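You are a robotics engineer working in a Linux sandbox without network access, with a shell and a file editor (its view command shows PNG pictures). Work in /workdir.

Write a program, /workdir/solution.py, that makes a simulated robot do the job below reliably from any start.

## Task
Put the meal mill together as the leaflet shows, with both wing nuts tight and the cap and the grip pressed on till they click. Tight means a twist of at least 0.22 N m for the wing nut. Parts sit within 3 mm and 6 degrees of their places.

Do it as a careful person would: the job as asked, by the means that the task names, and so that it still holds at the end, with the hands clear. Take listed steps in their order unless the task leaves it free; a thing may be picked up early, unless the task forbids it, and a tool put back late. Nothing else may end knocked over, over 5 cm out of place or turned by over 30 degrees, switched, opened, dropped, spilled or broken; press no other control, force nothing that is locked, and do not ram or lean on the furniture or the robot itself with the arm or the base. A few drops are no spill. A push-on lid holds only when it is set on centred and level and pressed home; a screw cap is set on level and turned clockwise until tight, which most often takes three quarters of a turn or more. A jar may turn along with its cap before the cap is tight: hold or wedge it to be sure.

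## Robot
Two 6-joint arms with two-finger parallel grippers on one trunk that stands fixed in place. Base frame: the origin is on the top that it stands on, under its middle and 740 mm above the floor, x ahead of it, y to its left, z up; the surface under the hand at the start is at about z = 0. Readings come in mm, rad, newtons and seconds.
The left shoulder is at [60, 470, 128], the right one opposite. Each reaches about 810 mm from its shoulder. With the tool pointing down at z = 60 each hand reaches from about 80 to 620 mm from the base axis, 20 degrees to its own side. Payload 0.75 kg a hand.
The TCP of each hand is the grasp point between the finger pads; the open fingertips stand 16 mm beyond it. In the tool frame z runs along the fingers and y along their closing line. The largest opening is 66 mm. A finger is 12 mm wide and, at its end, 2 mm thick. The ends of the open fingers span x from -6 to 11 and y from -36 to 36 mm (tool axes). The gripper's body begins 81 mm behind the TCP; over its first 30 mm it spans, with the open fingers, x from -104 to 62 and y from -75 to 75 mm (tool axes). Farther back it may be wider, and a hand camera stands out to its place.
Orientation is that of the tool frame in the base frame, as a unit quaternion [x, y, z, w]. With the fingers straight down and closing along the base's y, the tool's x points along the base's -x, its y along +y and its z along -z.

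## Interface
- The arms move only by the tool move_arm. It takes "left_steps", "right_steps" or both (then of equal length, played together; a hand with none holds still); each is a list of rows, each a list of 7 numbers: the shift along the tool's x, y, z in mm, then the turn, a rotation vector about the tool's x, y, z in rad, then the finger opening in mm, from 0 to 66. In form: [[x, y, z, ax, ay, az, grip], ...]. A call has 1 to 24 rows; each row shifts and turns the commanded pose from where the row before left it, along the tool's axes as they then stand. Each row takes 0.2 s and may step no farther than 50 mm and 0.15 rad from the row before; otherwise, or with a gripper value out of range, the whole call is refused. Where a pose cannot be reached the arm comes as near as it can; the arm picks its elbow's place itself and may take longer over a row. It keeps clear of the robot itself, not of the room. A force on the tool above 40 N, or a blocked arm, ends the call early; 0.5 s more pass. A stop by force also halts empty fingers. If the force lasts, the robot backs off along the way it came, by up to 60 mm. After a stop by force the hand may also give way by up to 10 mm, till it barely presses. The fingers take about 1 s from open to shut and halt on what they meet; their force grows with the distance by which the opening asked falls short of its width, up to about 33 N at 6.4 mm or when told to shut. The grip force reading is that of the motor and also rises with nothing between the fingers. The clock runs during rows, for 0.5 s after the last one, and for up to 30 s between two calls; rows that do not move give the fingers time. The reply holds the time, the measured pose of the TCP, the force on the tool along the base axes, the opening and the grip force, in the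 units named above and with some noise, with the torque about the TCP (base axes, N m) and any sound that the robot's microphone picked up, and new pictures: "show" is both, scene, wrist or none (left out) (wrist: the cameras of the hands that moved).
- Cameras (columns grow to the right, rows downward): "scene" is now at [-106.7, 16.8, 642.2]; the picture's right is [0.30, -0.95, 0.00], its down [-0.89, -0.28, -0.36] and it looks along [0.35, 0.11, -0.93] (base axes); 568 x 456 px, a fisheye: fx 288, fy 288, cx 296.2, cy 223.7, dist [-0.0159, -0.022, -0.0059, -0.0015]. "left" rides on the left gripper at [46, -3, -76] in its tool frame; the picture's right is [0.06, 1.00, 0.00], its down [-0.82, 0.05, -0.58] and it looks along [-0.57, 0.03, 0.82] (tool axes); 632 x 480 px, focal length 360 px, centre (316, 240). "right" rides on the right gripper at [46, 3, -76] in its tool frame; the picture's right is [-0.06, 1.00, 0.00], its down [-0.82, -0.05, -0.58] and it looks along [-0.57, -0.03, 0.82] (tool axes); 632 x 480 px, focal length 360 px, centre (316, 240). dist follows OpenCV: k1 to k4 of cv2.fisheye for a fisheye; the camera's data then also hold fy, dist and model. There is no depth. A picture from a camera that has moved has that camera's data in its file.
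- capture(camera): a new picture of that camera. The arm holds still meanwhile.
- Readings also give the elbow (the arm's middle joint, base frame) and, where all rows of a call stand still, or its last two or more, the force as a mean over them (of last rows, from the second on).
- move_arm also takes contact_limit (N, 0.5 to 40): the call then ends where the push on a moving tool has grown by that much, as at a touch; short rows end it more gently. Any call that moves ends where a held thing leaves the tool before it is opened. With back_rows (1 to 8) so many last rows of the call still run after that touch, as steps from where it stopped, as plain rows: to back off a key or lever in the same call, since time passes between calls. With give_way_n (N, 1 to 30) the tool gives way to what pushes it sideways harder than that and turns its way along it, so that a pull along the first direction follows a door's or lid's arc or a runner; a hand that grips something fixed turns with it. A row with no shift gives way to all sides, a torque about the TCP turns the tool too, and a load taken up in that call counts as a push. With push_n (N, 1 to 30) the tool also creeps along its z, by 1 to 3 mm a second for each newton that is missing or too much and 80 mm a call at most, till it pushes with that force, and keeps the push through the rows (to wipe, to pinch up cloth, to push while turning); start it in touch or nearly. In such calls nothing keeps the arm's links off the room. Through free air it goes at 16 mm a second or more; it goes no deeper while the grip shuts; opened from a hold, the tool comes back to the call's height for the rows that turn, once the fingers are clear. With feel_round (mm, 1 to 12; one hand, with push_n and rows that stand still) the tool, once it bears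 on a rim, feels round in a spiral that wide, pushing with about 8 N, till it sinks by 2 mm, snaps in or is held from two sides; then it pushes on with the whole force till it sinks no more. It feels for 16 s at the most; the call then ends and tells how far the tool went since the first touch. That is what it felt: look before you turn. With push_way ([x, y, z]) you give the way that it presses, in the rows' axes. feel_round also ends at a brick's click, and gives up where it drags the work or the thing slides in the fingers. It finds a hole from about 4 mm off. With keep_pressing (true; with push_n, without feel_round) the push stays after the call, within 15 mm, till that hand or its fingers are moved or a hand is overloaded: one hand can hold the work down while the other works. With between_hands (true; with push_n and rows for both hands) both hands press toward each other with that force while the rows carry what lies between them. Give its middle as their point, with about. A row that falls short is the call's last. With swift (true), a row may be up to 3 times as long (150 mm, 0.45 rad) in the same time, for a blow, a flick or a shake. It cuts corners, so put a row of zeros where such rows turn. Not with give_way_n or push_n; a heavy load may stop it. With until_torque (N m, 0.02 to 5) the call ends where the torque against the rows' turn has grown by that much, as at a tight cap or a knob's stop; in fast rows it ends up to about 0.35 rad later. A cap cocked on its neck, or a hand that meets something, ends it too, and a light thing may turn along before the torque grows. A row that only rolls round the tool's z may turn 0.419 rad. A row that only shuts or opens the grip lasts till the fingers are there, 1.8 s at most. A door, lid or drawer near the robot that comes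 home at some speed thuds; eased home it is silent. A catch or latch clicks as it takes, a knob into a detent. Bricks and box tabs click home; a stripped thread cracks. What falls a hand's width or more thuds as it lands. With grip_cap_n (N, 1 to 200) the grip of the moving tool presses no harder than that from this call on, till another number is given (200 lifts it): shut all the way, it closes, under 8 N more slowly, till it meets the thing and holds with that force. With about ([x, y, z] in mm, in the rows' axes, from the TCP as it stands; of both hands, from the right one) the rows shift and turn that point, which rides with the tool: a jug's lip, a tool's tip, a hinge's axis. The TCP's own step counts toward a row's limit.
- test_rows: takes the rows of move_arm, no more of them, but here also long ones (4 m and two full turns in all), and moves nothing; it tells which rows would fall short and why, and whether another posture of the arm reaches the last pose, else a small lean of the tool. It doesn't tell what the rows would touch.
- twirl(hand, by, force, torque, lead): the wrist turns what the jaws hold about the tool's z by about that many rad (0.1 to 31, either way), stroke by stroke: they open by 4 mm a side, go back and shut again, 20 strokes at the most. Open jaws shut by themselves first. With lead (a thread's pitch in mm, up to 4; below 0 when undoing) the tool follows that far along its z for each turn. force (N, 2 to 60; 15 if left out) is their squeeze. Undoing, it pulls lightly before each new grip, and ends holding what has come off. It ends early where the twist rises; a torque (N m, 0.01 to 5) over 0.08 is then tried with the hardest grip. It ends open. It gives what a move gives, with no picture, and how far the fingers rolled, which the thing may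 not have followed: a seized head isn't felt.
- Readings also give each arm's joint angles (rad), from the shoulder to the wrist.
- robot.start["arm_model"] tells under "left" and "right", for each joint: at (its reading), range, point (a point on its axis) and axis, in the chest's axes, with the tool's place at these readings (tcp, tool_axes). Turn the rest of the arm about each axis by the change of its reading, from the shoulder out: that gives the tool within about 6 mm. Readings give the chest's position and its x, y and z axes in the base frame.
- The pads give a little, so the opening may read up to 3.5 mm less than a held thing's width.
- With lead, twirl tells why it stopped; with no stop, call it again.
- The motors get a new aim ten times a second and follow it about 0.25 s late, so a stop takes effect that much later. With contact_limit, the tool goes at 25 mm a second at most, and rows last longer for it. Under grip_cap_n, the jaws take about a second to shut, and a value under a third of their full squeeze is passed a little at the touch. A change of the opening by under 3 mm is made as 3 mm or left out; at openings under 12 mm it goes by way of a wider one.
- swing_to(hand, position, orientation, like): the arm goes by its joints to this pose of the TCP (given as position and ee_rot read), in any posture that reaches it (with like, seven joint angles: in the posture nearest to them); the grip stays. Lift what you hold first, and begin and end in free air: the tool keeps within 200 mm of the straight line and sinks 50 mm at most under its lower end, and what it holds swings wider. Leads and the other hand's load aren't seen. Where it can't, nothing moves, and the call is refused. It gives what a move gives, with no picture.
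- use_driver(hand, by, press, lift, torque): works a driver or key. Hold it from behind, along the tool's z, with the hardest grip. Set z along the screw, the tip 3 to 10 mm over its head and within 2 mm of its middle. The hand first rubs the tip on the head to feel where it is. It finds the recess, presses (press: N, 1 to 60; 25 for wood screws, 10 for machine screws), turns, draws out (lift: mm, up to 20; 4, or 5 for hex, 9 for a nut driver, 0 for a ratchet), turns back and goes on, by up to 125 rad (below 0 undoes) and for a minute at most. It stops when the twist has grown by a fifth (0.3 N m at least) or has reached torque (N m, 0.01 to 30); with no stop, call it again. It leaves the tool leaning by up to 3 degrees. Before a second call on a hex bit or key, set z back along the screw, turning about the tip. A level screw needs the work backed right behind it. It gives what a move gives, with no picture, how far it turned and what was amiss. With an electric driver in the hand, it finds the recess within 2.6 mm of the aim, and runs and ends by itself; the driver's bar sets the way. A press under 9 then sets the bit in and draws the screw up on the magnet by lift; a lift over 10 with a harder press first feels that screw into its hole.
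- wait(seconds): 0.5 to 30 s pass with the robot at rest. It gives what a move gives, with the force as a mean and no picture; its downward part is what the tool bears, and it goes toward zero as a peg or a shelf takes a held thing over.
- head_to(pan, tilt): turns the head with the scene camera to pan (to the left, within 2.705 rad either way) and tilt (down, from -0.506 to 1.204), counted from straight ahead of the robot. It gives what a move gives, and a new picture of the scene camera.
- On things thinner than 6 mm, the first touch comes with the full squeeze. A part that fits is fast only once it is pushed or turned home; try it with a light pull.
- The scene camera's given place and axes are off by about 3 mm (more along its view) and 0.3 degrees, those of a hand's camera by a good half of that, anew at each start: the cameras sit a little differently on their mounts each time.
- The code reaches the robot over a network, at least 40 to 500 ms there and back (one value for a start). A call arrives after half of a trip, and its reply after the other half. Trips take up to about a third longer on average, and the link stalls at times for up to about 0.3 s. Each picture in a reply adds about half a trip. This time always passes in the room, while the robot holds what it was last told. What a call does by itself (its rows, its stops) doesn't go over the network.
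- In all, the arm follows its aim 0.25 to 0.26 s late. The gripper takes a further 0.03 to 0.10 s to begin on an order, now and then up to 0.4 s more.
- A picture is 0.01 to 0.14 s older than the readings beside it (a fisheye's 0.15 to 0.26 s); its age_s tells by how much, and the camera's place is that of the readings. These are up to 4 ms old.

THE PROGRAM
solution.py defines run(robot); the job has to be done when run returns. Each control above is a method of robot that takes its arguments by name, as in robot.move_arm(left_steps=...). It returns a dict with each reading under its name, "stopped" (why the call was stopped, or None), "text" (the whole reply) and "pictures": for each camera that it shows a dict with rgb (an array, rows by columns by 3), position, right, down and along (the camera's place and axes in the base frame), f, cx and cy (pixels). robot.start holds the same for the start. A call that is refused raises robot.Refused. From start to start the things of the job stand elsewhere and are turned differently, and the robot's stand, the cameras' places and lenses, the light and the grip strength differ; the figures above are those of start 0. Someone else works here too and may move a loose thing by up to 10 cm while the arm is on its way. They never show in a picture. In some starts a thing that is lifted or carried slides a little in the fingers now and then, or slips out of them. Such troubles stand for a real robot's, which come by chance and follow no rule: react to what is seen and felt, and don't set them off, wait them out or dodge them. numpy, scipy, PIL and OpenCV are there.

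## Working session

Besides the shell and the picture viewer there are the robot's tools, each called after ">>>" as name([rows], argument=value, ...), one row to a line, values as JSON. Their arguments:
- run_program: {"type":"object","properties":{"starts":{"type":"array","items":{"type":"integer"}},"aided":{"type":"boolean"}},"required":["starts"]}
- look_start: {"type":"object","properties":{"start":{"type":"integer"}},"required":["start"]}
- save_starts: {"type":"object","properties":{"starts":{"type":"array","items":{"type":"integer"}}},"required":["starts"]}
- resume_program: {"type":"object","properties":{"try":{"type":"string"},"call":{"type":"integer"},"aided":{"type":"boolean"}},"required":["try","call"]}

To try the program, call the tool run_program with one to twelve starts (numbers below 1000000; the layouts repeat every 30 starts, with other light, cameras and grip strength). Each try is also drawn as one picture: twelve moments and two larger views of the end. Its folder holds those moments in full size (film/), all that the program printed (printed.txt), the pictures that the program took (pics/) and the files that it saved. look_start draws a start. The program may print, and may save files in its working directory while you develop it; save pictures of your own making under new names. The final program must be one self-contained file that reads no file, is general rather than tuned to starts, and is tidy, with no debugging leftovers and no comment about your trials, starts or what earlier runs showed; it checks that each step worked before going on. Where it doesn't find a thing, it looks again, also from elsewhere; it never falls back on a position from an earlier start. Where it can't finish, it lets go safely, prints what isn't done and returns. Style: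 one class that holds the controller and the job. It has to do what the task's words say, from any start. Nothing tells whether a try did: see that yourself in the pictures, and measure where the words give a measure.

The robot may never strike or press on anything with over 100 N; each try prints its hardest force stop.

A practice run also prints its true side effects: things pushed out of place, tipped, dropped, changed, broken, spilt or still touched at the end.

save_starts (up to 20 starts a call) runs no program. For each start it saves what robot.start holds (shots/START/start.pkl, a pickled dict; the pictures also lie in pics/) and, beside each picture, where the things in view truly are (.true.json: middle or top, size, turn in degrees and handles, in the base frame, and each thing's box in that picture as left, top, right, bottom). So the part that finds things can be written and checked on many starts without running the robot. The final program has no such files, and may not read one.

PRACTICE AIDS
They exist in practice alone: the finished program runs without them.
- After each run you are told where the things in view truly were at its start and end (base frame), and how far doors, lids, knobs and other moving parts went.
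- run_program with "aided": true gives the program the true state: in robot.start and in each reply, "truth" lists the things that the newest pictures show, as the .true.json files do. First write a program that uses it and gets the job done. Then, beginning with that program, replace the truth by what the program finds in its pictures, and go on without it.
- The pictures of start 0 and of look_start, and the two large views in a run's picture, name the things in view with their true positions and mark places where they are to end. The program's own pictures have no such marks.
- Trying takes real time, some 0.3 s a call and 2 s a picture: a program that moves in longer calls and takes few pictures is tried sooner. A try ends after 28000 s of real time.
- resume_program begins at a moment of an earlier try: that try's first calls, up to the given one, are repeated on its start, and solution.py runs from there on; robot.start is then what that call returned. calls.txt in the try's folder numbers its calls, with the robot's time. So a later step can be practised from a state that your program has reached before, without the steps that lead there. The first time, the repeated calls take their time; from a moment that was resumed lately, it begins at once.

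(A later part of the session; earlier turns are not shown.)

```bash
cd /workdir && cp build/solution.py solution.py && cp build/solution.py build/solution_040.py && python -c "import ast;ast.parse(open('solution.py').read());print('ok')" && diff build/solution_038_ran.py solution.py; sed -n 1,60p tools/mock.py
```

```text
ok
352,353c352,353
< def round_pinches(width, z, depth=5):
<     """Grips across a turned part; those off its axis are for when it lies on its side."""
---
> def round_pinches(width, z, depth=5, dip=0.0):
>     """Grips across a turned part; those off its axis, which may dip, are for when it lies on its side."""
355c355,356
<             *(grip for x in (-2.5, 2.5) for grip in pinches(width, [(x, 0, z)], depth, (-43, -40, 47, 50), cost=0.6))]
---
>             *(grip for x in (-2.5, 2.5)
>               for grip in pinches(width, [(x, 0, z)], depth, (-43, -40, 47, 50), cost=0.6, dip=dip))]
448c449
<                         [*round_pinches(38, 16),
---
>                         [*round_pinches(38, 16, dip=4.0),
2396a2398,2402
>     def crank_error(self):
>         """The angle by which the crank has to turn to lie along the bridge, as in the leaflet."""
>         x, y, _ = placed(inv(self.mill.pose), middle_of(self.named('grip')))
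>         return np.arctan2(-x, -y)
> 
2398c2404
<         """Turns the crank by its grip till it lies along the bridge, as in the leaflet."""
---
>         """Turns the crank straight by its grip, each time as far as the arm can follow it."""
2400,2402c2406,2407
<         for _ in range(3):
<             hand = abs(placed(inv(axis), middle_of(grip))[0]) > 2.5 and self.stand_over(grip, grip, (0, 0, 40), 48, 3.6)
<             if not hand:
---
>         for _ in range(6):
>             if abs(self.crank_error()) < 0.022:
2404,2405c2409,2415
<             x, y, _ = placed(inv(axis), middle_of(grip))
<             turns = axis @ rz(np.linspace(0, np.arctan2(-x, -y), int(abs(x) / 2) + 2)) @ inv(axis)
---
>             hand = self.stand_over(grip, grip, (0, 0, 40), 48, 3.6)
>             if not hand:
>                 continue
>             angle = self.crank_error()
>             if abs(angle) > 0.3:
>                 self.park(OTHER[hand])
>             turns = axis @ rz(np.linspace(0, angle, int(55 * abs(angle)) + 2)) @ inv(axis)
2407c2417,2418
<             if joint_room(path).min() > -JOINT_SPARE:
---
>             path = path[np.cumsum(joint_room(path) < -JOINT_SPARE) == 0]
>             if len(path) > 1:
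2411c2422
<                 self.move_turning(turns[-1] @ self.named('crank').pose)
---
>                 self.move_turning(turns[len(path) - 1] @ self.named('crank').pose)
2413a2425,2426
>         if abs(self.crank_error()) > 0.09:
>             raise RuntimeError('the crank does not lie along the bridge')
"a stand-in robot with perfect joints and a fixed picture, to catch exceptions"
from devjob import *
class Mock:
    class Refused(Exception): pass
    def __init__(s,start): s.start=start;s.pose={h:reading_pose(start,h) for h in SIDE};s.open={h:66.0 for h in SIDE};s.a=None;s.width=0
    def reply(s):
        r=dict(stopped=None,text='',clock=0.0,pictures=s.start['pictures'])
        for h in SIDE:
            r[h+'_position']=s.pose[h][:3,3].tolist();r[h+'_ee_rot']=Rotation.from_matrix(s.pose[h][:3,:3]).as_quat().tolist()
            r[h+'_opening']=s.open[h];r[h+'_moment']=[0,0,0.1];r[h+'_wrist_force']=[0,0,1.0]
        return r
    def move_arm(s,**k):
        for h in SIDE:
            for row in k.get(h+'_steps',[]):
                assert np.isfinite(row).all() and norm(row[:3])<=50 and norm(row[3:6])<=0.15,row
                s.pose[h]=s.pose[h]@nudge(np.array(row[:6]));s.open[h]=max(row[6],s.width) if row[6]==0 else row[6]
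        return s.reply()
    def swing_to(s,hand,position,orientation,like):
        s.pose[hand]=shift(*position);s.pose[hand][:3,:3]=Rotation.from_quat(orientation).as_matrix();return s.reply()
    def capture(s,camera): return s.reply()
    def head_to(s,**k): return s.reply()
    def wait(s,**k): return s.reply()
    def test_rows(s,**k): return {'text':''}
class Dev(Logged,Assembler): pass
def mocked(run,ck):
    d=glob.glob('/workdir/runs/%s'%run)[0];s=int(d.split('start')[-1].split('_')[0])
    os.makedirs('/tmp/mock_start%d'%s,exist_ok=True);os.chdir('/tmp/mock_start%d'%s)
    m=Mock(pickle.load(open(f'/workdir/shots/{s%30}/start.pkl','rb')));a=Dev(m);a.setup();a.out=sys.stdout
    fresh={h:dict(vars(arm)) for h,arm in a.arms.items()}
    vars(a).update(load(f'{d}/ck_{ck}.pkl')['state'])
    for h,arm in a.arms.items():
        for k,v in fresh[h].items(): vars(arm).setdefault(k,v)
        arm.lag=np.zeros(6);arm.aim=m.pose[h]=forward(h,arm.joints)
    a.reply=m.reply();return a,m
```

>>> run_program(starts=[163,165,88,61,62,71,79,82,84,87], aided=false)

```text
start 163: the program ran to its end; ended at 3207 s after 1348 calls; force stops 0; side effects: none; picture: runs/040_start163/film.png
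truly, at the start (base frame, mm): meal pan middle [221.0, -137.0, 17.0], turned 151.0 degrees; mill shaft middle [255.0, 280.0, 104.0], turned -68.0 degrees; cone burr middle [444.0, 59.0, 17.0], turned 110.0 degrees; ring burr middle [89.0, -261.0, 14.0], turned -173.0 degrees; feed worm middle [187.0, -368.0, 16.0], turned -160.0 degrees; hopper middle [419.0, 265.0, 33.0], turned -100.0 degrees; spacer middle [162.0, 387.0, 10.0], turned 41.0 degrees; spacer middle [166.0, 255.0, 10.0], turned 75.0 degrees; bridge middle [522.0, -163.0, 17.0], turned -53.0 degrees; bush middle [532.0, 52.0, 11.0], turned -67.0 degrees; setting ring middle [450.0, -321.0, 7.0], turned 50.0 degrees; crank middle [329.0, -138.0, 23.0], turned -88.0 degrees; wing nut middle [455.0, 488.0, 8.0], turned 13.0 degrees; wing nut middle [273.0, 83.0, 16.0], turned -63.0 degrees; crank grip middle [387.0, 480.0, 15.0], turned -90.0 degrees; shaft cap middle [302.0, -290.0, 10.0], turned 49.0 degrees
truly, at the end (base frame, mm): meal pan middle [321.0, 71.0, 25.0], turned -90.0 degrees; mill shaft middle [339.0, 69.0, 150.0], turned -89.0 degrees; ring burr middle [340.0, 71.0, 94.0], turned -89.0 degrees; feed worm middle [339.0, 70.0, 130.0], turned 91.0 degrees; hopper middle [340.0, 70.0, 133.0], turned -89.0 degrees; spacer middle [392.0, 287.0, 8.0], turned -128.0 degrees; bridge middle [339.0, 70.0, 185.0], turned 90.0 degrees; bush middle [339.0, 70.0, 192.0], turned -98.0 degrees; setting ring middle [339.0, 68.0, 210.0], turned 45.0 degrees; crank middle [340.0, 13.0, 237.0], turned -89.0 degrees; wing nut middle [340.0, 144.0, 205.0], turned 91.0 degrees; wing nut middle [340.0, -4.0, 205.0], turned 160.0 degrees; crank grip middle [341.0, -45.0, 253.0], turned 87.0 degrees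; shaft cap middle [338.0, 68.0, 247.0], turned 151.0 degrees; peg board middle [255.0, 400.0, 10.0], turned -90.0 degrees; shaft block middle [266.0, 252.0, 13.0], turned -67.0 degrees
The meal mill is put together.

start 165: the program ran to its end; ended at 3595 s after 1541 calls; force stops 0; side effects: none; picture: runs/040_start165/film.png
truly, at the start (base frame, mm): meal pan middle [204.0, -87.0, 17.0], turned 80.0 degrees; mill shaft middle [231.0, 296.0, 104.0], turned -81.0 degrees; cone burr middle [358.0, -172.0, 17.0], turned 92.0 degrees; ring burr middle [169.0, 59.0, 14.0], turned 176.0 degrees; feed worm middle [242.0, -190.0, 16.0], turned -128.0 degrees; hopper middle [412.0, 300.0, 33.0], turned -78.0 degrees; spacer middle [150.0, 178.0, 10.0], turned -160.0 degrees; spacer middle [277.0, 179.0, 10.0], turned 62.0 degrees; bridge middle [452.0, -75.0, 17.0], turned -94.0 degrees; bush middle [177.0, 128.0, 11.0], turned 106.0 degrees; setting ring middle [433.0, -397.0, 7.0], turned 49.0 degrees; crank middle [161.0, -329.0, 23.0], turned 179.0 degrees; wing nut middle [159.0, 338.0, 8.0], turned 97.0 degrees; wing nut middle [224.0, 512.0, 8.0], turned 41.0 degrees; crank grip middle [377.0, 505.0, 15.0], turned 110.0 degrees; shaft block middle [236.0, 267.0, 13.0], turned -81.0 degrees
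truly, at the end (base frame, mm): meal pan middle [320.0, 69.0, 25.0], turned -88.0 degrees; ring burr middle [340.0, 70.0, 94.0], turned -90.0 degrees; feed worm middle [340.0, 70.0, 130.0], turned -92.0 degrees; hopper middle [340.0, 70.0, 132.0], turned 89.0 degrees; bridge middle [340.0, 71.0, 190.0], turned -90.0 degrees; bush middle [339.0, 70.0, 196.0], turned 23.0 degrees; setting ring middle [339.0, 70.0, 214.0], turned 52.0 degrees; crank middle [338.0, 14.0, 239.0], turned -91.0 degrees; wing nut middle [340.0, 144.0, 205.0], turned 81.0 degrees; wing nut middle [340.0, -4.0, 205.0], turned -140.0 degrees; crank grip middle [337.0, -44.0, 255.0], turned 109.0 degrees; shaft cap middle [339.0, 69.0, 247.0], turned 15.0 degrees; peg board middle [255.0, 400.0, 10.0], turned -90.0 degrees; shaft block middle [235.0, 267.0, 13.0], turned -81.0 degrees; leaflet middle [612.0, 402.0, 133.0], turned -89.0 degrees; maize tin middle [610.0, -400.0, 88.0], turned -102.0 degrees
the ring burr has slipped out of the left hand
the pan has slipped out of the right hand
the pan has slipped out of the right hand
The meal mill is put together.

start 88: the program ran to its end; ended at 3991 s after 1917 calls; force stops 1, the hardest at 54 N; side effects: none; picture: runs/040_start88/film.png
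truly, at the start (base frame, mm): meal pan middle [393.0, -352.0, 17.0], turned -16.0 degrees; mill shaft middle [261.0, 196.0, 104.0], turned -73.0 degrees; cone burr middle [214.0, -97.0, 17.0], turned 73.0 degrees; ring burr middle [276.0, -327.0, 14.0], turned -124.0 degrees; feed worm middle [243.0, -497.0, 16.0], turned 110.0 degrees; hopper middle [408.0, 187.0, 33.0], turned -96.0 degrees; spacer middle [235.0, 363.0, 22.0], turned -22.0 degrees; spacer middle [164.0, 187.0, 10.0], turned -111.0 degrees; bridge middle [578.0, -209.0, 17.0], turned -129.0 degrees; bush middle [158.0, 83.0, 11.0], turned -78.0 degrees; setting ring middle [454.0, -154.0, 7.0], turned -74.0 degrees; crank middle [307.0, -225.0, 23.0], turned -7.0 degrees; wing nut middle [272.0, 29.0, 16.0], turned 2.0 degrees; wing nut middle [156.0, 238.0, 8.0], turned 121.0 degrees; crank grip middle [457.0, -22.0, 15.0], turned -83.0 degrees; shaft cap middle [144.0, -270.0, 10.0], turned -103.0 degrees
truly, at the end (base frame, mm): meal pan middle [322.0, -28.0, 25.0], turned -90.0 degrees; mill shaft middle [340.0, -31.0, 150.0], turned 0.0 degrees; cone burr middle [340.0, -30.0, 97.0], turned 90.0 degrees; ring burr middle [340.0, -30.0, 94.0], turned -91.0 degrees; feed worm middle [340.0, -31.0, 130.0], turned -1.0 degrees; hopper middle [340.0, -31.0, 132.0], turned -91.0 degrees; spacer middle [341.0, 44.0, 175.0], turned 122.0 degrees; spacer middle [340.0, -103.0, 175.0], turned -127.0 degrees; bridge middle [341.0, -30.0, 190.0], turned -90.0 degrees; bush middle [340.0, -31.0, 196.0], turned -157.0 degrees; setting ring middle [340.0, -32.0, 214.0], turned 177.0 degrees; crank middle [340.0, -88.0, 238.0], turned -90.0 degrees; wing nut middle [340.0, -104.0, 205.0], turned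 23.0 degrees; wing nut middle [340.0, 44.0, 205.0], turned 98.0 degrees; crank grip middle [340.0, -146.0, 254.0], turned 19.0 degrees; shaft cap middle [339.0, -32.0, 247.0], turned -105.0 degrees
The meal mill is put together.

start 61: the program ran to its end; ended at 2816 s after 1239 calls; force stops 0; side effects: none; picture: runs/040_start61/film.png
truly, at the start (base frame, mm): meal pan middle [342.0, -71.0, 17.0], turned -130.0 degrees; mill shaft middle [283.0, 270.0, 104.0], turned -93.0 degrees; cone burr middle [222.0, -114.0, 17.0], turned -14.0 degrees; ring burr middle [179.0, -284.0, 14.0], turned 22.0 degrees; feed worm middle [82.0, -4.0, 16.0], turned 54.0 degrees; hopper middle [395.0, 290.0, 33.0], turned -90.0 degrees; spacer middle [170.0, 330.0, 10.0], turned -174.0 degrees; spacer middle [359.0, 534.0, 10.0], turned 99.0 degrees; bridge middle [486.0, -116.0, 17.0], turned -107.0 degrees; bush middle [229.0, 495.0, 11.0], turned 125.0 degrees; setting ring middle [267.0, -203.0, 7.0], turned 20.0 degrees; crank middle [517.0, 127.0, 23.0], turned 13.0 degrees; wing nut middle [425.0, 453.0, 8.0], turned 120.0 degrees; wing nut middle [203.0, 157.0, 8.0], turned 18.0 degrees; crank grip middle [245.0, 544.0, 15.0], turned 21.0 degrees; shaft cap middle [183.0, 83.0, 10.0], turned 90.0 degrees
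truly, at the end (base frame, mm): meal pan middle [321.0, 71.0, 25.0], turned -90.0 degrees; cone burr middle [340.0, 70.0, 97.0], turned 95.0 degrees; ring burr middle [340.0, 70.0, 94.0], turned -91.0 degrees; feed worm middle [341.0, 70.0, 130.0], turned -175.0 degrees; hopper middle [341.0, 70.0, 132.0], turned 90.0 degrees; bridge middle [341.0, 71.0, 190.0], turned -90.0 degrees; setting ring middle [341.0, 70.0, 214.0], turned 179.0 degrees; crank middle [342.0, 14.0, 239.0], turned -89.0 degrees; wing nut middle [340.0, 144.0, 205.0], turned 81.0 degrees; wing nut middle [340.0, -4.0, 205.0], turned 6.0 degrees; crank grip middle [342.0, -44.0, 255.0], turned 148.0 degrees; shaft cap middle [342.0, 70.0, 247.0], turned -58.0 degrees; peg board middle [255.0, 400.0, 10.0], turned -90.0 degrees; shaft block middle [280.0, 241.0, 13.0], turned -91.0 degrees; leaflet middle [576.0, 453.0, 133.0], turned -89.0 degrees; maize tin middle [610.0, -400.0, 88.0], turned -102.0 degrees
The meal mill is put together.

start 62: the program ran to its end; ended at 3407 s after 1382 calls; force stops 0; side effects: none; picture: runs/040_start62/film.png
truly, at the start (base frame, mm): meal pan middle [374.0, -295.0, 17.0], turned 5.0 degrees; mill shaft middle [153.0, 100.0, 104.0], turned -91.0 degrees; cone burr middle [289.0, -160.0, 17.0], turned 64.0 degrees; ring burr middle [281.0, -493.0, 14.0], turned -116.0 degrees; feed worm middle [178.0, -109.0, 16.0], turned -47.0 degrees; hopper middle [381.0, 141.0, 33.0], turned 96.0 degrees; spacer middle [156.0, 371.0, 10.0], turned 125.0 degrees; spacer middle [148.0, -46.0, 10.0], turned 133.0 degrees; bridge middle [460.0, -250.0, 17.0], turned -90.0 degrees; bush middle [483.0, 75.0, 11.0], turned 11.0 degrees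; setting ring middle [526.0, -74.0, 7.0], turned 142.0 degrees; crank middle [520.0, -275.0, 23.0], turned 88.0 degrees; wing nut middle [243.0, -9.0, 8.0], turned 158.0 degrees; wing nut middle [446.0, 353.0, 8.0], turned 113.0 degrees; crank grip middle [375.0, 278.0, 15.0], turned 19.0 degrees; shaft cap middle [280.0, -353.0, 10.0], turned 19.0 degrees
truly, at the end (base frame, mm): meal pan middle [321.0, -28.0, 25.0], turned -90.0 degrees; mill shaft middle [340.0, -30.0, 150.0], turned -91.0 degrees; ring burr middle [340.0, -30.0, 94.0], turned 88.0 degrees; feed worm middle [340.0, -30.0, 130.0], turned 176.0 degrees; hopper middle [340.0, -29.0, 132.0], turned 90.0 degrees; spacer middle [340.0, 45.0, 175.0], turned -64.0 degrees; spacer middle [340.0, -103.0, 175.0], turned -152.0 degrees; bridge middle [341.0, -29.0, 190.0], turned -90.0 degrees; bush middle [340.0, -30.0, 196.0], turned 23.0 degrees; setting ring middle [340.0, -30.0, 214.0], turned 177.0 degrees; crank middle [339.0, -87.0, 238.0], turned -91.0 degrees; wing nut middle [340.0, -104.0, 205.0], turned 111.0 degrees; wing nut middle [340.0, 44.0, 205.0], turned -29.0 degrees; crank grip middle [338.0, -144.0, 254.0], turned 125.0 degrees; shaft cap middle [340.0, -31.0, 247.0], turned 5.0 degrees; peg board middle [255.0, 300.0, 10.0], turned -90.0 degrees
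the bridge has slipped out of the right hand
The meal mill is put together.

start 71: the program ran to its end; ended at 3185 s after 1378 calls; force stops 0; side effects: none; picture: runs/040_start71/film.png
truly, at the start (base frame, mm): meal pan middle [195.0, -156.0, 17.0], turned 5.0 degrees; mill shaft middle [254.0, 182.0, 104.0], turned -99.0 degrees; cone burr middle [77.0, -217.0, 17.0], turned -111.0 degrees; ring burr middle [277.0, -428.0, 14.0], turned 165.0 degrees; feed worm middle [196.0, -23.0, 16.0], turned -75.0 degrees; hopper middle [577.0, -52.0, 33.0], turned 10.0 degrees; spacer middle [132.0, 204.0, 10.0], turned 4.0 degrees; spacer middle [241.0, 31.0, 10.0], turned 49.0 degrees; bridge middle [393.0, -228.0, 17.0], turned -103.0 degrees; bush middle [168.0, 325.0, 11.0], turned 91.0 degrees; setting ring middle [242.0, -257.0, 7.0], turned 2.0 degrees; crank middle [540.0, -241.0, 23.0], turned -123.0 degrees; wing nut middle [194.0, 415.0, 8.0], turned 137.0 degrees; wing nut middle [453.0, 376.0, 8.0], turned 109.0 degrees; crank grip middle [375.0, 273.0, 15.0], turned 132.0 degrees; shaft cap middle [325.0, -360.0, 10.0], turned -4.0 degrees
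truly, at the end (base frame, mm): meal pan middle [321.0, -29.0, 25.0], turned -91.0 degrees; mill shaft middle [341.0, -30.0, 150.0], turned 179.0 degrees; ring burr middle [340.0, -30.0, 94.0], turned 88.0 degrees; feed worm middle [340.0, -30.0, 130.0], turned -93.0 degrees; hopper middle [339.0, -29.0, 132.0], turned 90.0 degrees; spacer middle [341.0, -104.0, 175.0], turned -63.0 degrees; bridge middle [340.0, -30.0, 190.0], turned -90.0 degrees; bush middle [341.0, -30.0, 196.0], turned -86.0 degrees; setting ring middle [341.0, -30.0, 214.0], turned -76.0 degrees; crank middle [341.0, -86.0, 238.0], turned -91.0 degrees; wing nut middle [340.0, -104.0, 205.0], turned 123.0 degrees; wing nut middle [340.0, 44.0, 205.0], turned 68.0 degrees; crank grip middle [340.0, -144.0, 254.0], turned 117.0 degrees; shaft cap middle [341.0, -31.0, 247.0], turned 169.0 degrees; peg board middle [255.0, 300.0, 10.0], turned -90.0 degrees; bridge rest middle [393.0, -228.0, 6.0], turned -103.0 degrees
the cone burr has slipped out of the right hand
The meal mill is put together.

start 79: the program ran to its end; ended at 3119 s after 1473 calls; force stops 0; side effects: none; picture: runs/040_start79/film.png
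truly, at the start (base frame, mm): meal pan middle [215.0, -222.0, 17.0], turned -179.0 degrees; mill shaft middle [165.0, -8.0, 104.0], turned -83.0 degrees; cone burr middle [216.0, -467.0, 17.0], turned -167.0 degrees; ring burr middle [311.0, -400.0, 14.0], turned -111.0 degrees; feed worm middle [393.0, -243.0, 16.0], turned 101.0 degrees; hopper middle [382.0, 68.0, 33.0], turned 92.0 degrees; spacer middle [112.0, 202.0, 10.0], turned -132.0 degrees; spacer middle [255.0, -20.0, 8.0], turned 13.0 degrees; bridge middle [521.0, -257.0, 17.0], turned -102.0 degrees; bush middle [420.0, -101.0, 11.0], turned 127.0 degrees; setting ring middle [514.0, -385.0, 7.0], turned 110.0 degrees; crank middle [310.0, -543.0, 23.0], turned -58.0 degrees; wing nut middle [124.0, 277.0, 8.0], turned -79.0 degrees; wing nut middle [352.0, 268.0, 8.0], turned -112.0 degrees; crank grip middle [450.0, 207.0, 15.0], turned 11.0 degrees; shaft cap middle [204.0, -323.0, 10.0], turned 52.0 degrees
truly, at the end (base frame, mm): meal pan middle [321.0, -131.0, 25.0], turned -90.0 degrees; mill shaft middle [340.0, -130.0, 150.0], turned 90.0 degrees; ring burr middle [340.0, -130.0, 94.0], turned -91.0 degrees; feed worm middle [340.0, -130.0, 130.0], turned 1.0 degrees; hopper middle [341.0, -130.0, 132.0], turned 90.0 degrees; spacer middle [341.0, -55.0, 175.0], turned 139.0 degrees; spacer middle [340.0, -203.0, 175.0], turned 112.0 degrees; bridge middle [340.0, -129.0, 190.0], turned -89.0 degrees; bush middle [340.0, -130.0, 196.0], turned 69.0 degrees; setting ring middle [340.0, -130.0, 214.0], turned -127.0 degrees; crank middle [339.0, -186.0, 238.0], turned -89.0 degrees; wing nut middle [340.0, -56.0, 205.0], turned -12.0 degrees; wing nut middle [340.0, -204.0, 205.0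], turned -6.0 degrees; crank grip middle [340.0, -244.0, 254.0], turned -104.0 degrees; shaft cap middle [339.0, -131.0, 247.0], turned 98.0 degrees; peg board middle [173.0, 195.0, 10.0], turned -98.0 degrees
The meal mill is put together.

start 82: the program ran to its end; ended at 3823 s after 1378 calls; force stops 0; side effects: none; picture: runs/040_start82/film.png
truly, at the start (base frame, mm): meal pan middle [293.0, -60.0, 17.0], turned 4.0 degrees; mill shaft middle [169.0, 331.0, 104.0], turned -81.0 degrees; cone burr middle [216.0, 76.0, 17.0], turned 91.0 degrees; ring burr middle [202.0, -183.0, 14.0], turned -62.0 degrees; feed worm middle [317.0, 48.0, 16.0], turned 63.0 degrees; hopper middle [578.0, 156.0, 33.0], turned -98.0 degrees; spacer middle [453.0, 565.0, 10.0], turned 54.0 degrees; bridge middle [474.0, -59.0, 17.0], turned -82.0 degrees; bush middle [226.0, 285.0, 11.0], turned 159.0 degrees; setting ring middle [126.0, 100.0, 7.0], turned -106.0 degrees; crank middle [407.0, 355.0, 23.0], turned 47.0 degrees; wing nut middle [304.0, 590.0, 8.0], turned -134.0 degrees; wing nut middle [390.0, 450.0, 8.0], turned 83.0 degrees; peg board middle [255.0, 500.0, 10.0], turned -90.0 degrees; leaflet middle [599.0, 530.0, 133.0], turned -88.0 degrees; shaft block middle [173.0, 302.0, 13.0], turned -81.0 degrees
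truly, at the end (base frame, mm): meal pan middle [322.0, 169.0, 25.0], turned -90.0 degrees; ring burr middle [339.0, 170.0, 94.0], turned 90.0 degrees; feed worm middle [340.0, 169.0, 130.0], turned -3.0 degrees; hopper middle [339.0, 170.0, 132.0], turned -90.0 degrees; bridge middle [340.0, 169.0, 190.0], turned -90.0 degrees; setting ring middle [339.0, 168.0, 214.0], turned -64.0 degrees; crank middle [341.0, 111.0, 238.0], turned -89.0 degrees; wing nut middle [340.0, 244.0, 205.0], turned 4.0 degrees; wing nut middle [340.0, 96.0, 205.0], turned 20.0 degrees; crank grip middle [342.0, 54.0, 253.0], turned 81.0 degrees; shaft cap middle [340.0, 167.0, 247.0], turned 44.0 degrees; peg board middle [255.0, 500.0, 10.0], turned -90.0 degrees; shaft block middle [173.0, 303.0, 13.0], turned -81.0 degrees; leaflet middle [599.0, 530.0, 133.0], turned -88.0 degrees
The meal mill is put together.

start 84: the program ran to its end; ended at 2907 s after 1272 calls; force stops 0; side effects: none; picture: runs/040_start84/film.png
truly, at the start (base frame, mm): meal pan middle [327.0, -305.0, 17.0], turned -8.0 degrees; mill shaft middle [249.0, 188.0, 104.0], turned -100.0 degrees; cone burr middle [150.0, -55.0, 17.0], turned 57.0 degrees; ring burr middle [467.0, -443.0, 14.0], turned -173.0 degrees; feed worm middle [91.0, -150.0, 16.0], turned -32.0 degrees; hopper middle [399.0, 227.0, 33.0], turned -89.0 degrees; spacer middle [282.0, 227.0, 8.0], turned -165.0 degrees; spacer middle [152.0, 286.0, 10.0], turned 36.0 degrees; bridge middle [411.0, -252.0, 17.0], turned -93.0 degrees; bush middle [514.0, -6.0, 11.0], turned -111.0 degrees; setting ring middle [255.0, -176.0, 7.0], turned 65.0 degrees; crank middle [482.0, -76.0, 23.0], turned 12.0 degrees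; wing nut middle [270.0, 402.0, 8.0], turned -60.0 degrees; wing nut middle [145.0, 150.0, 8.0], turned 3.0 degrees; crank grip middle [448.0, 82.0, 15.0], turned -67.0 degrees; shaft cap middle [550.0, -266.0, 10.0], turned -171.0 degrees
truly, at the end (base frame, mm): meal pan middle [321.0, -28.0, 25.0], turned -90.0 degrees; mill shaft middle [340.0, -30.0, 150.0], turned 180.0 degrees; ring burr middle [340.0, -31.0, 94.0], turned 90.0 degrees; feed worm middle [340.0, -30.0, 130.0], turned -176.0 degrees; hopper middle [340.0, -30.0, 132.0], turned 90.0 degrees; spacer middle [340.0, 44.0, 175.0], turned -24.0 degrees; spacer middle [340.0, -104.0, 175.0], turned -22.0 degrees; bridge middle [341.0, -30.0, 190.0], turned -90.0 degrees; bush middle [340.0, -30.0, 196.0], turned -149.0 degrees; setting ring middle [340.0, -31.0, 214.0], turned 6.0 degrees; crank middle [340.0, -87.0, 238.0], turned -91.0 degrees; wing nut middle [340.0, 44.0, 205.0], turned -26.0 degrees; wing nut middle [340.0, -104.0, 205.0], turned -57.0 degrees; crank grip middle [339.0, -145.0, 254.0], turned 105.0 degrees; shaft cap middle [340.0, -31.0, 247.0], turned 156.0 degrees; peg board middle [258.0, 304.0, 10.0], turned -99.0 degrees
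The meal mill is put together.

start 87: the program ran to its end; ended at 3231 s after 1290 calls; force stops 0; side effects: none; picture: runs/040_start87/film.png
truly, at the start (base frame, mm): meal pan middle [320.0, -343.0, 17.0], turned 80.0 degrees; mill shaft middle [243.0, 257.0, 104.0], turned -87.0 degrees; cone burr middle [223.0, -78.0, 17.0], turned 174.0 degrees; ring burr middle [192.0, -330.0, 14.0], turned 33.0 degrees; feed worm middle [226.0, -227.0, 16.0], turned 35.0 degrees; hopper middle [401.0, 223.0, 33.0], turned -88.0 degrees; spacer middle [208.0, 373.0, 8.0], turned -97.0 degrees; spacer middle [191.0, 129.0, 10.0], turned -100.0 degrees; bridge middle [443.0, -117.0, 17.0], turned -103.0 degrees; bush middle [142.0, 211.0, 11.0], turned -117.0 degrees; setting ring middle [563.0, -268.0, 7.0], turned -106.0 degrees; crank middle [506.0, 49.0, 23.0], turned -2.0 degrees; wing nut middle [441.0, 356.0, 8.0], turned 146.0 degrees; wing nut middle [396.0, 438.0, 8.0], turned -176.0 degrees; crank grip middle [69.0, 298.0, 15.0], turned 126.0 degrees; shaft cap middle [253.0, -170.0, 10.0], turned 163.0 degrees
truly, at the end (base frame, mm): meal pan middle [322.0, 19.0, 25.0], turned -90.0 degrees; mill shaft middle [340.0, 20.0, 150.0], turned 180.0 degrees; ring burr middle [340.0, 20.0, 94.0], turned 89.0 degrees; feed worm middle [340.0, 20.0, 130.0], turned -87.0 degrees; hopper middle [340.0, 21.0, 132.0], turned -90.0 degrees; spacer middle [340.0, 95.0, 175.0], turned -23.0 degrees; spacer middle [340.0, -54.0, 175.0], turned -124.0 degrees; bridge middle [340.0, 21.0, 190.0], turned -90.0 degrees; bush middle [339.0, 20.0, 196.0], turned -112.0 degrees; setting ring middle [339.0, 20.0, 214.0], turned 41.0 degrees;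 crank middle [339.0, -36.0, 238.0], turned -90.0 degrees; wing nut middle [340.0, -54.0, 205.0], turned 2.0 degrees; wing nut middle [340.0, 94.0, 205.0], turned -21.0 degrees; crank grip middle [339.0, -94.0, 254.0], turned 105.0 degrees; shaft cap middle [339.0, 19.0, 247.0], turned -17.0 degrees; peg board middle [286.0, 392.0, 10.0], turned -90.0 degrees
The meal mill is put together.
```

```bash
cd /workdir && ls runs | tail -12 && ls runs/040_start163 | head -20 && ls runs/040_start163/pics | wc -l && cat runs/040_start163/printed.txt && cat tools/pics.py tools/calls.py
```

```text
039_start43
039_start73
040_start163
040_start165
040_start61
040_start62
040_start71
040_start79
040_start82
040_start84
040_start87
040_start88
calls.txt
film
film.png
pics
printed.txt
solution.py
600
The meal mill is put together.
"pics.py RUN n n ... : montage of a run's own pictures -> view/a.png"
import cv2,glob,numpy as np,sys
ims=[]
for n in sys.argv[2:]:
    f=glob.glob('/workdir/runs/%s/pics/%03d_*.png'%(sys.argv[1],int(n)))[0]
    im=cv2.resize(cv2.imread(f),(632,480));cv2.putText(im,f.split('/')[-1],(5,20),0,0.6,(0,255,255),2);ims.append(im)
w=min(3,len(ims))
while len(ims)%w: ims.append(ims[0]*0)
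o=np.vstack([np.hstack(ims[i:i+w]) for i in range(0,len(ims),w)])
cv2.imwrite('/workdir/view/a.png',cv2.resize(o,None,fx=0.75,fy=0.75,interpolation=cv2.INTER_AREA))
"calls.py run first last hand"
from devjob import *
run,a,b,h=sys.argv[1],int(sys.argv[2]),int(sys.argv[3]),sys.argv[4]
np.set_printoptions(suppress=True,linewidth=200)
for c in pickle.load(open(f'/workdir/runs/{run}/calls.pkl','rb')):
    r=c['reply']
    if a<=c['n']<=b and h+'_steps' in c['args']:
        P=reading_pose(r,h);q=backward(h,P)
        print(c['n'],len(c['args'][h+'_steps']),'p',P[:3,3].round(1),'aim-p',(c['aim'][h]-P)[:3,3].round(1),'F',np.round(r[h+'_wrist_force']),'q',q.round(2),'lag',(c['lag'][h]*1e3).round().astype(int),'o',r[h+'_opening'],(r['stopped'] or '')[:0]+('STOP' if r['stopped'] else '')+('FAR' if 'as far as' in r.get('text','') else ''))
```

View /workdir/runs/040_start163/film.png

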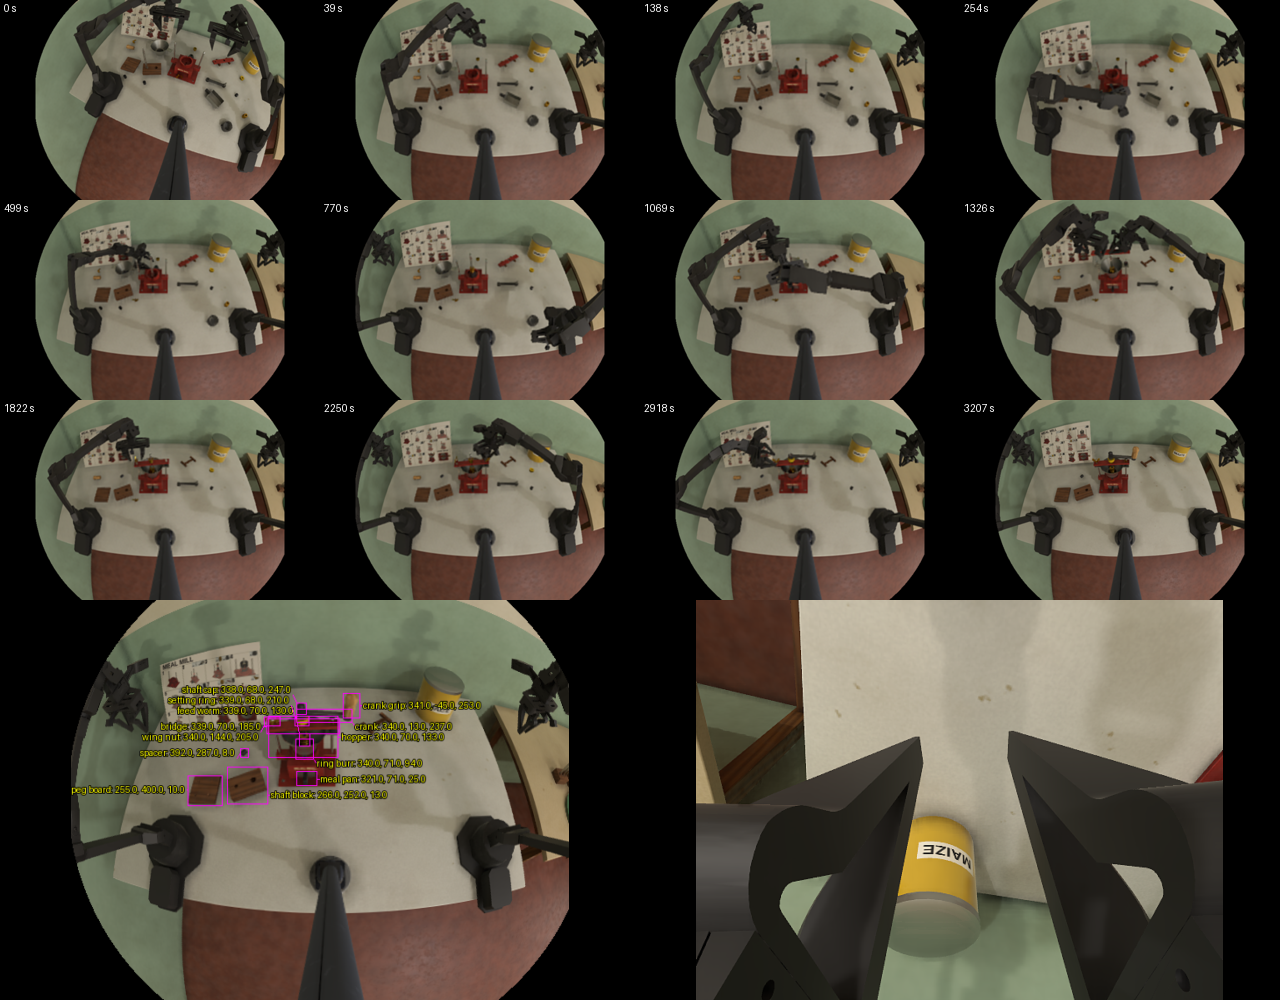

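```bash
cd /workdir && sed -n 1,330p src/g_work.py
```

```text
    # ---------------------------------------------------------------------- handling

    def track(self, hand):
        """Finds, in a picture by the hand's own camera, how its load lies in the fingers. Returns the view."""
        arm, tool, view = self.arms[hand], self.pose_at(hand), self.look(hand)
        load, sigma, pinch = arm.load, (1.5, 0.5, 1.5, 0.02, 0.06, 0.03), tool @ PINCH
        load.pose = tool @ arm.held
        screens = [joined(self.seated_parts())]
        improve([view], load, sigma, pinch, hops_for(load.kind, (0, 2.5), (2, 2.5), (4, 0.1)), screens)
        if load.fit < 0.6:
            find_slid([view], load, pinch, sigma, screens)
        arm.held = inv(tool) @ load.pose
        return view

    def check_hold(self, hand):
        """Looks how far the load has shifted in the fingers and, if that is much, notes its new place."""
        arm = self.arms[hand]
        held, kind = arm.held, arm.load.kind
        self.track(hand)
        moved = norm(placed(arm.held, kind.cloud) - placed(held, kind.cloud), axis=1).mean()
        self.report('   hold moved %.1f' % moved, arm.load, self.pose_at(hand) @ held)
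        if moved < 2 + kind.radius / 50:
            arm.held, arm.load.pose = held, self.pose_at(hand) @ held

    def side_views(self, hand, target, count):
        """Pictures of the work by the other hand, from sides well apart and clear of this hand's later poses."""
        arm, views = self.arms[hand], []
        own = unit(target - (self.pose_at(hand) @ arm.lens)[:3, 3])
        keep_off = [self.arm_cloud(hand, q) for q in self.joints_for(hand, np.array(arm.later)) if joint_room(q) > -0.5]

        def cost_of(rays):
            alike = sum((unit(rays[:, :2]) @ unit(view.pose[:2, 2])) ** 2 for view in views)
            return (4 * alike + (unit(rays) @ own) ** 2 + norm(rays, axis=1) / 150 + abs(unit(rays)[:, 2])
                    + self.random.uniform(0, 0.15, len(rays)))

        for _ in range(count):
            if self.face(OTHER[hand], target, 22, (180, 220, 270, 330), (8, 18, 30, 42), cost_of, keep_off, 90):
                views.append(self.look(OTHER[hand]))
                views[-1].other_tool = self.pose_at(hand)
        return views

    def seated_parts(self, *without):
        return [thing for thing in self.things if thing.seated and not any(thing is other for other in without)]

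    def turning_parts(self):
        """What can turn and lean on the mill: the shaft, or later the crank, and then what rides on it."""
        names = ('crank', 'grip') if self.is_seated('crank') else ('shaft', 'cone burr', 'worm', 'setting ring')
        return [thing for name in names for thing in self.all_named(name) if thing.seated]

    def move_turning(self, pose):
        """Notes a new pose of the first turning part, for those on it too."""
        parts = self.turning_parts()
        change = pose @ inv(parts[0].pose)
        for part in parts:
            part.pose = change @ part.pose

    def right_turning(self):
        """Takes the shaft to stand in the middle of its bearing and of the bridge, and the crank to hang on it."""
        for first in self.turning_parts()[:1]:
            foot = self.mill.pose @ STAGES[1].seat
            x, y, z = placed(inv(foot), self.named('bridge').pose[:3, 3]) if self.is_seated('bridge') else (0, 0, 1)
            pose = foot @ nudge([0, 0, 0, -y / z, x / z, 0]) @ rz(heading_of(inv(foot) @ first.pose))
            self.move_turning(pose @ CRANK_STAGE.seat @ DROOP if first.name == 'crank' else pose)

    def fit_turning(self, views, group, screens):
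        """Fits the turning parts, joined as a group, to the views. Returns the freedom that they have."""
        if self.is_seated('crank'):
            pivot, sigma, kind = group.pose, (0.5, 0.5, 0.7, 0.03, 0.03, 0.1), KINDS['crank']
            hub = shift(*pivot[:3, 3])
            group.pose = max(hub @ rz(np.arange(-0.9, 0.91, 0.03)) @ inv(hub) @ pivot,
                             key=lambda pose: match(views, kind, pose, 5))
            pivot, hops = group.pose, hops_for(kind, (3, 0.04), (4, 0.03), (5, 0.025))
        else:
            lean = 0.004 if self.is_seated('bush') else 0.03
            headings = [np.arctan2(*view.pose[1::-1, 2]) for view in views[1:] or views]
            leans = (lean, lean if abs(np.sin(headings[0] - headings[-1])) > 0.4 else 0.0007)
            pivot, sigma = shift(*placed(group.pose, (0, 0, 15))) @ rz(headings[0]), (0.1, 0.1, 0.5, *leans, 0.1)
            hops = hops_for(KINDS['shaft'], *((3 + i, size * leans[i]) for size in (1.5, 0.7) for i in (0, 1)))
        freedom = loose(group, sigma, pivot)
        improve(views, group, sigma, pivot, hops, screens)
        return freedom

    def register(self, views, focus, thing):
        """Fits the cameras and the turning parts to pictures of the mill near a point.

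        Returns the seated parts other than thing, joined in groups.
        """
        self.right_turning()
        turning = self.turning_parts()
        screens = [thing] * all(thing is not part for part in turning)
        groups = [joined(self.seated_parts(thing, *turning))]
        groups += [joined([part for part in turning if part is not thing])] if turning else []
        freedoms = [loose(view, (1, 1, 1, 0.004, 0.004, 0.004), shift(*focus)) for view in views]
        refine(views, groups[:1], freedoms, (6, 4, 3, 2), [*groups[1:], thing], focus)
        if turning:
            freedoms.append(self.fit_turning(views, groups[1], [groups[0], *screens]))
        freedoms = [loose(free.item, free.sigma, free.pivot, free.pivot @ free.rest) for free in freedoms]
        refine(views, groups, freedoms, (9, 6, 4, 3, 2), screens, focus)
        if turning:
            self.move_turning(groups[1].pose)
            turning[0].fit = groups[1].fit
        return groups

    def sight(self, hand, focus, thing=None, sides=2):
        """Finds the true poses of the tool and of a thing, from pictures of the mill near a point.

        The thing is the hand's load, or else a part that is given. Returns the views.
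        """
        arm, laden = self.arms[hand], thing is None
        arm.trim = np.eye(4)
        if laden:
            thing, sigma, own = arm.load, (2, 2, 2, 0.03, 0.03, 0.02), self.track(hand)
        else:
            sigma = (3, 3, 0.3, 0.003, 0.003, 0.02) if thing.name == 'pan' else (1, 1, 3, 0.02, 0.02, 0.1)
            own = self.look(hand)
        read, views = self.pose_at(hand), [own, *self.side_views(hand, focus, sides)]
        groups = self.register(views, focus, thing)
        if laden:
            # The hand creeps while the other one moves, so all is taken back to the time of the first picture.
            for view in views[1:]:
                view.pose = read @ inv(view.other_tool) @ view.pose
            thing.pose = own.pose @ inv(arm.lens) @ arm.held
            offset = best_offset(views[1:], thing, groups)
            thing.pose, own.pose = offset @ thing.pose, offset @ own.pose
        free = loose(thing, sigma, shift(*middle_of(thing)))
        improve(views, thing, sigma, free.pivot, hops_for(thing.kind, (0, 2.5), (1, 2.5), (2, 2.5)), groups)
        tool = own.pose @ inv(arm.lens)
        if laden and thing.fit < 0.5 and find_slid(views[::-1], thing, tool @ PINCH, sigma, groups):
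            arm.held, free = inv(tool) @ thing.pose, loose(thing, sigma, shift(*middle_of(thing)))
        freedoms = [loose(own, (1.5, 1.5, 1.5, 0.004, 0.004, 0.004), shift(*focus)),
                    loose(thing, sigma, free.pivot, free.pivot @ free.rest)]
        refine(views, [*groups, thing], freedoms, (9, 6, 4, 3, 2, 2), focus=focus)
        arm.trim = inv(read) @ (thing.pose @ inv(arm.held) if laden else own.pose @ inv(arm.lens))
        if laden:
            thing.pose = self.pose_at(hand) @ arm.held
        return views

    def grasp(self, thing, hand, grip):
        """Closes the hand, which stands before a part, on it. Returns whether it holds it."""
        arm, goal = self.arms[hand], thing.pose @ grip.pose
        self.straight(hand, goal @ shift(z=-12), 7)
        self.straight(hand, goal, 4)
        if self.error_from(hand, goal, goal[:3, 2]) > 1.5:
            self.settle(hand, goal, goal[:3, 2], tolerance=1.2, tries=2)
        if grip.dip:
            self.open_to(hand, grip.width + 7)
            self.straight(hand, goal @ shift(z=grip.dip), 1.5, touching=True, onward=True)
            self.follow(hand, [arm.joints], touching=True)
        self.report('grasp', Record(pose=self.pose_at(hand)), goal)
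        self.open_to(hand, 0)
        if abs(arm.opening + 1.5 - grip.width) > 3 + grip.width / 8:
            self.report('bad width %.1f' % arm.opening, thing, thing.pose)
            self.release(hand, grip)
            return False
        arm.held = inv(self.pose_at(hand)) @ thing.pose
        arm.held[1, 3] = inv(grip.pose)[1, 3]
        arm.load, arm.width = thing, arm.opening
        return True

    def pick(self, thing, move):
        """Takes a part up from where it rests. Returns whether the hand holds it."""
        hand, grip = move.hand, move.grip
        thing.pose = thing.pose @ move.turn
        self.park(OTHER[hand])
        poses = [thing.pose @ grip.pose @ shift(z=-back) for back in (0, 20, 32, grip.run_up)]
        openings = np.minimum(grip.width + np.array([32, 22, 14]), FULL_OPENING)
        gaps = [min(7, self.least_gap(hand, poses, self.fixtures([thing]), opening)) for opening in openings]
        self.open_to(hand, next(opening for opening, room in zip(openings, gaps) if room > gaps[-1] - 0.3))
        if not self.travel(hand, self.joints_for(hand, poses[-1])):
            return False
        self.straight(hand, poses[2])
        view, before = self.look(hand), thing.pose
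        locate([view], thing, [before], 4, (1.5, 1.5, 0.7, 0.004, 0.004, 0.03), level=False)
        self.report('pre-grasp', thing, before)
        if thing.score < 0.25:
            thing.pose = before
            self.straight(hand, poses[-1])
            return False
        move.origin = thing.pose
        if not self.grasp(thing, hand, grip):
            return False
        self.straight(hand, shift(z=35) @ self.pose_at(hand), 6)
        before = thing.pose
        self.track(hand)
        self.report('in hand', thing, before)
        slid = norm(middle_of(thing) - placed(before, thing.kind.middle))
        if thing.name != 'shaft' and thing.fit < 0.48 + 0.12 * (slid > 7) - 0.07 * self.doubts[thing.name]:
            self.doubts[thing.name] += 1
            self.lower(move, move.origin)
            return False
        return True

    def release(self, hand, grip):
        """Lets go and backs away."""
        self.arms[hand].load = None
        self.open_to(hand, grip.width + 9)
        self.straight(hand, self.pose_at(hand) @ shift(z=15 - grip.run_up))

    def lower(self, move, place):
        """Lowers the load, which is over a resting pose, till it touches down, and lets go of it."""
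        hand, arm = move.hand, self.arms[move.hand]
        thing, goal, usual = arm.load, place @ inv(arm.held), place @ move.grip.pose
        if thing.fit < 0.5 or not self.least_gap(hand, [shift(z=2) @ goal], self.fixtures([thing]), arm.width):
            lowest = [placed(pose, thing.kind.mesh.corners)[:, 2].min() for pose in (place, usual @ arm.held)]
            goal = shift(z=np.clip(lowest[0] - lowest[1], 0, 15)) @ usual
        self.straight(hand, shift(z=10) @ goal, 7)
        self.straight(hand, shift(z=-0.5) @ goal, 3, touching=True)
        self.report('set down', thing, place)
        self.release(hand, move.grip)
        thing.pose = place

    def set_down(self, move, place):
        """Carries the load to a resting pose and leaves it there. Returns whether it got there."""
        if not self.travel(move.hand, self.joints_for(move.hand, shift(z=40) @ place @ move.grip.pose)):
            return False
        self.track(move.hand)
        self.lower(move, place)
        return True

    def put_away(self, move):
        """Sets the load down at a free spot, or else where it came from."""
        hand, thing, grip = move.hand, self.arms[move.hand].load, move.grip
        turns, points = rz(np.arange(thing.kind.order) * 2 * pi / thing.kind.order), self.fixtures([thing])
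        places = np.concatenate([[move.origin], *(place @ turns for place in self.free_places(thing))])
        costs = self.first_costs(hand, (places @ grip.pose)[None], [grip], (0, 0, 40))[0] + (places[:, 2, 2] < 0.9)
        chosen = (places[i] for i in np.argsort(costs)[:200] if i and costs[i] < np.inf
                  and self.table_cost(hand, thing.kind, places[i], grip, points) < 1)
        if not any(self.set_down(move, place) for place in (*islice(chosen, 3), move.origin)):
            raise RuntimeError(f'there is no way to put the {thing.name} down')

    def shove(self, thing):
        """Pushes a small part that no grip can take a little way over the table, to where there is more room."""
        points, own = self.fixtures([thing]), placed(thing.pose, thing.kind.cloud).astype(np.float32)
        middle, level = middle_of(thing), own[:, 2].min()
        near = cKDTree(points[abs(points[:, 2] - level - 44) < 40, :2])
        ways = sorted(circle(1, 0, 36), key=lambda way: -sum(near.query((own + far * way)[:, :2])[0].min()
                                                             for far in (15, 40)))
        for way, hand, lean, roll in product(ways, SIDE, (0, -16, 16, -32, 32), (0, -45, 45, 90)):
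            x, y, _ = middle - (((middle - own) @ way).max() + 12) * way
            spots = np.array([-60 * DOWN, 0 * way, 50 * way]) + (x, y, level + 6.5)
            headings = np.arctan2(*(spots - SHOULDER[hand]).T[1::-1])
            poses = shift(*spots.T) @ pointing(headings, radians(lean)) @ rz(radians(roll)) @ shift(-3, 0, -16)
            if self.least_gap(hand, poses[:2], np.r_[points, own], 8) and self.least_gap(hand, poses[2:], points, 8):
                self.park(OTHER[hand])
                self.open_to(hand, 8)
                if self.travel(hand, self.joints_for(hand, poses[0])):
                    self.straight(hand, poses[1], 6)
                    self.straight(hand, poses[2], 2, touching=True)
                    self.straight(hand, shift(*(-6 * way - 50 * DOWN)) @ self.pose_at(hand), 6)
                    thing.pose = shift(*(40 * way)) @ thing.pose
                return

    # ----------------------------------------------------------------------- fitting

    def before_seat(self, step, move, distance):
        """The pose of a part on its way, so far before its seat."""
        pose = self.seat_of(step) @ shift(*(-distance * step.seat[:3, :3].T @ step.way)) @ move.goal
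        if step.name == 'bridge' and distance > 40:
            pose = shift(*(placed(self.named('shaft').pose, (0, 0, 196)) - self.mill.pose[:3, 3])[:2]) @ pose
        return pose

    def tool_for(self, step, move, distance):
        return self.before_seat(step, move, distance) @ inv(self.arms[move.hand].held)

    def ahead(self, step, move):
        """How far the load has still to go."""
        return (self.seat_of(step) - self.arms[move.hand].load.pose)[:3, 3] @ self.way_of(step)

    def advance(self, step, move, distance, stride):
        """Moves the load on along its way, a stride at a time, till it falls short. Returns whether it got there."""
        ahead = self.ahead(step, move)
        for target in np.linspace(ahead, distance, int(abs(ahead - distance) / stride) + 2)[1:]:
            self.straight(move.hand, self.tool_for(step, move, target), 2.5, touching=True, onward=True)
            if self.ahead(step, move) - target > 4.5:
                return False
        return True

    def wiggle(self, step, move, radius):
        """Presses the load lightly on what stops it, while it circles and turns a little."""
        hand, share = move.hand, np.linspace(0, 1, 24)
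        sway = radius * np.sin(pi * share) * [np.cos(6 * pi * share), np.sin(6 * pi * share)]
        poses = (self.before_seat(step, move, self.ahead(step, move) - 3.5) @ shift(*sway)
                 @ rz(step.slew * np.sin(2 * pi * share)) @ inv(self.arms[hand].held))
        path = self.joints_for(hand, poses)
        if joint_room(path).min() > -JOINT_SPARE:
            self.follow(hand, path, touching=True, onward=True)

    def astray(self, step, move):
        """How far the load's nose is beside its way."""
        offset = (self.arms[move.hand].load.pose - self.before_seat(step, move, self.ahead(step, move)))[:3]
        return norm(np.cross(offset @ np.append(step.nose, 1), self.way_of(step)))

    def has_room(self, step, move):
        """Whether the hand can get to the seat with the load as it lies in the fingers."""
        hand, arm = move.hand, self.arms[move.hand]
        tools = [self.tool_for(step, move, distance) for distance in (step.entry, step.gates[0], move.drop)]
        path, points = self.joints_for(hand, np.array(tools)), self.fixtures([arm.load])
        return (joint_room(path).min() > -JOINT_SPARE
                and all(self.clearance(hand, q, points, arm.width, enough=2, laden=False) > -2 for q in path))

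    def aim_at(self, step, move, gate):
        """Lines the load up, by sight, just before a gate. Returns whether that worked."""
        hand, way, arm = move.hand, self.way_of(step), self.arms[move.hand]
        for attempt in range(4):
            self.sight(hand, placed(self.before_seat(step, move, gate), step.nose))
            self.report('sighted', arm.load, self.before_seat(step, move, gate + 4))
            if gate != step.gates[0]:
                self.lead_shaft()
            if not self.has_room(step, move):
                return False
            fit = min(arm.load.fit, self.named('crank').fit if step.base == 'crank' else 1)
            error = self.error_from(hand, self.tool_for(step, move, self.ahead(step, move)))
            sure = error < 3 + attempt / 2 and fit > 0.5 - 0.08 * attempt
            self.settle(hand, self.tool_for(step, move, gate + (4 if sure else 7)), way, 4.0)
            self.report('settled', arm.load, self.before_seat(step, move, gate + 4))
            if sure:
                return True
        return False

    def lead_shaft(self):
        """Takes it that the part which is threaded on the loose shaft leads it upright."""
        if not self.is_seated('bush'):
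            self.right_turning()

    def pass_gate(self, step, move, gate):
        """Leads the load through a gate, and from the last one on to its seat. Returns whether it got there."""
        hand, load, last = move.hand, self.arms[move.hand].load, gate == step.gates[-1]
        past = move.drop + step.click if last else gate - 9
        for attempt in range(4):
```

```bash
cd /workdir && head -5 runs/040_start163/calls.txt; ls runs/040_start163/pics | sed -n '1,6p;595,600p'; cat runs/040_start163/pics/100_*.json
```

```text
1 1.4 s head_to
2 1.6 s capture
3 2.9 s swing_to
4 7.4 s move_arm
5 8.3 s swing_to
000_left.json
000_left.png
000_right.json
000_right.png
000_scene.json
000_scene.png
975_right.json
975_right.png
985_right.json
985_right.png
994_right.json
994_right.pngcat: 'runs/040_start163/pics/100_*.json': No such file or directory
```

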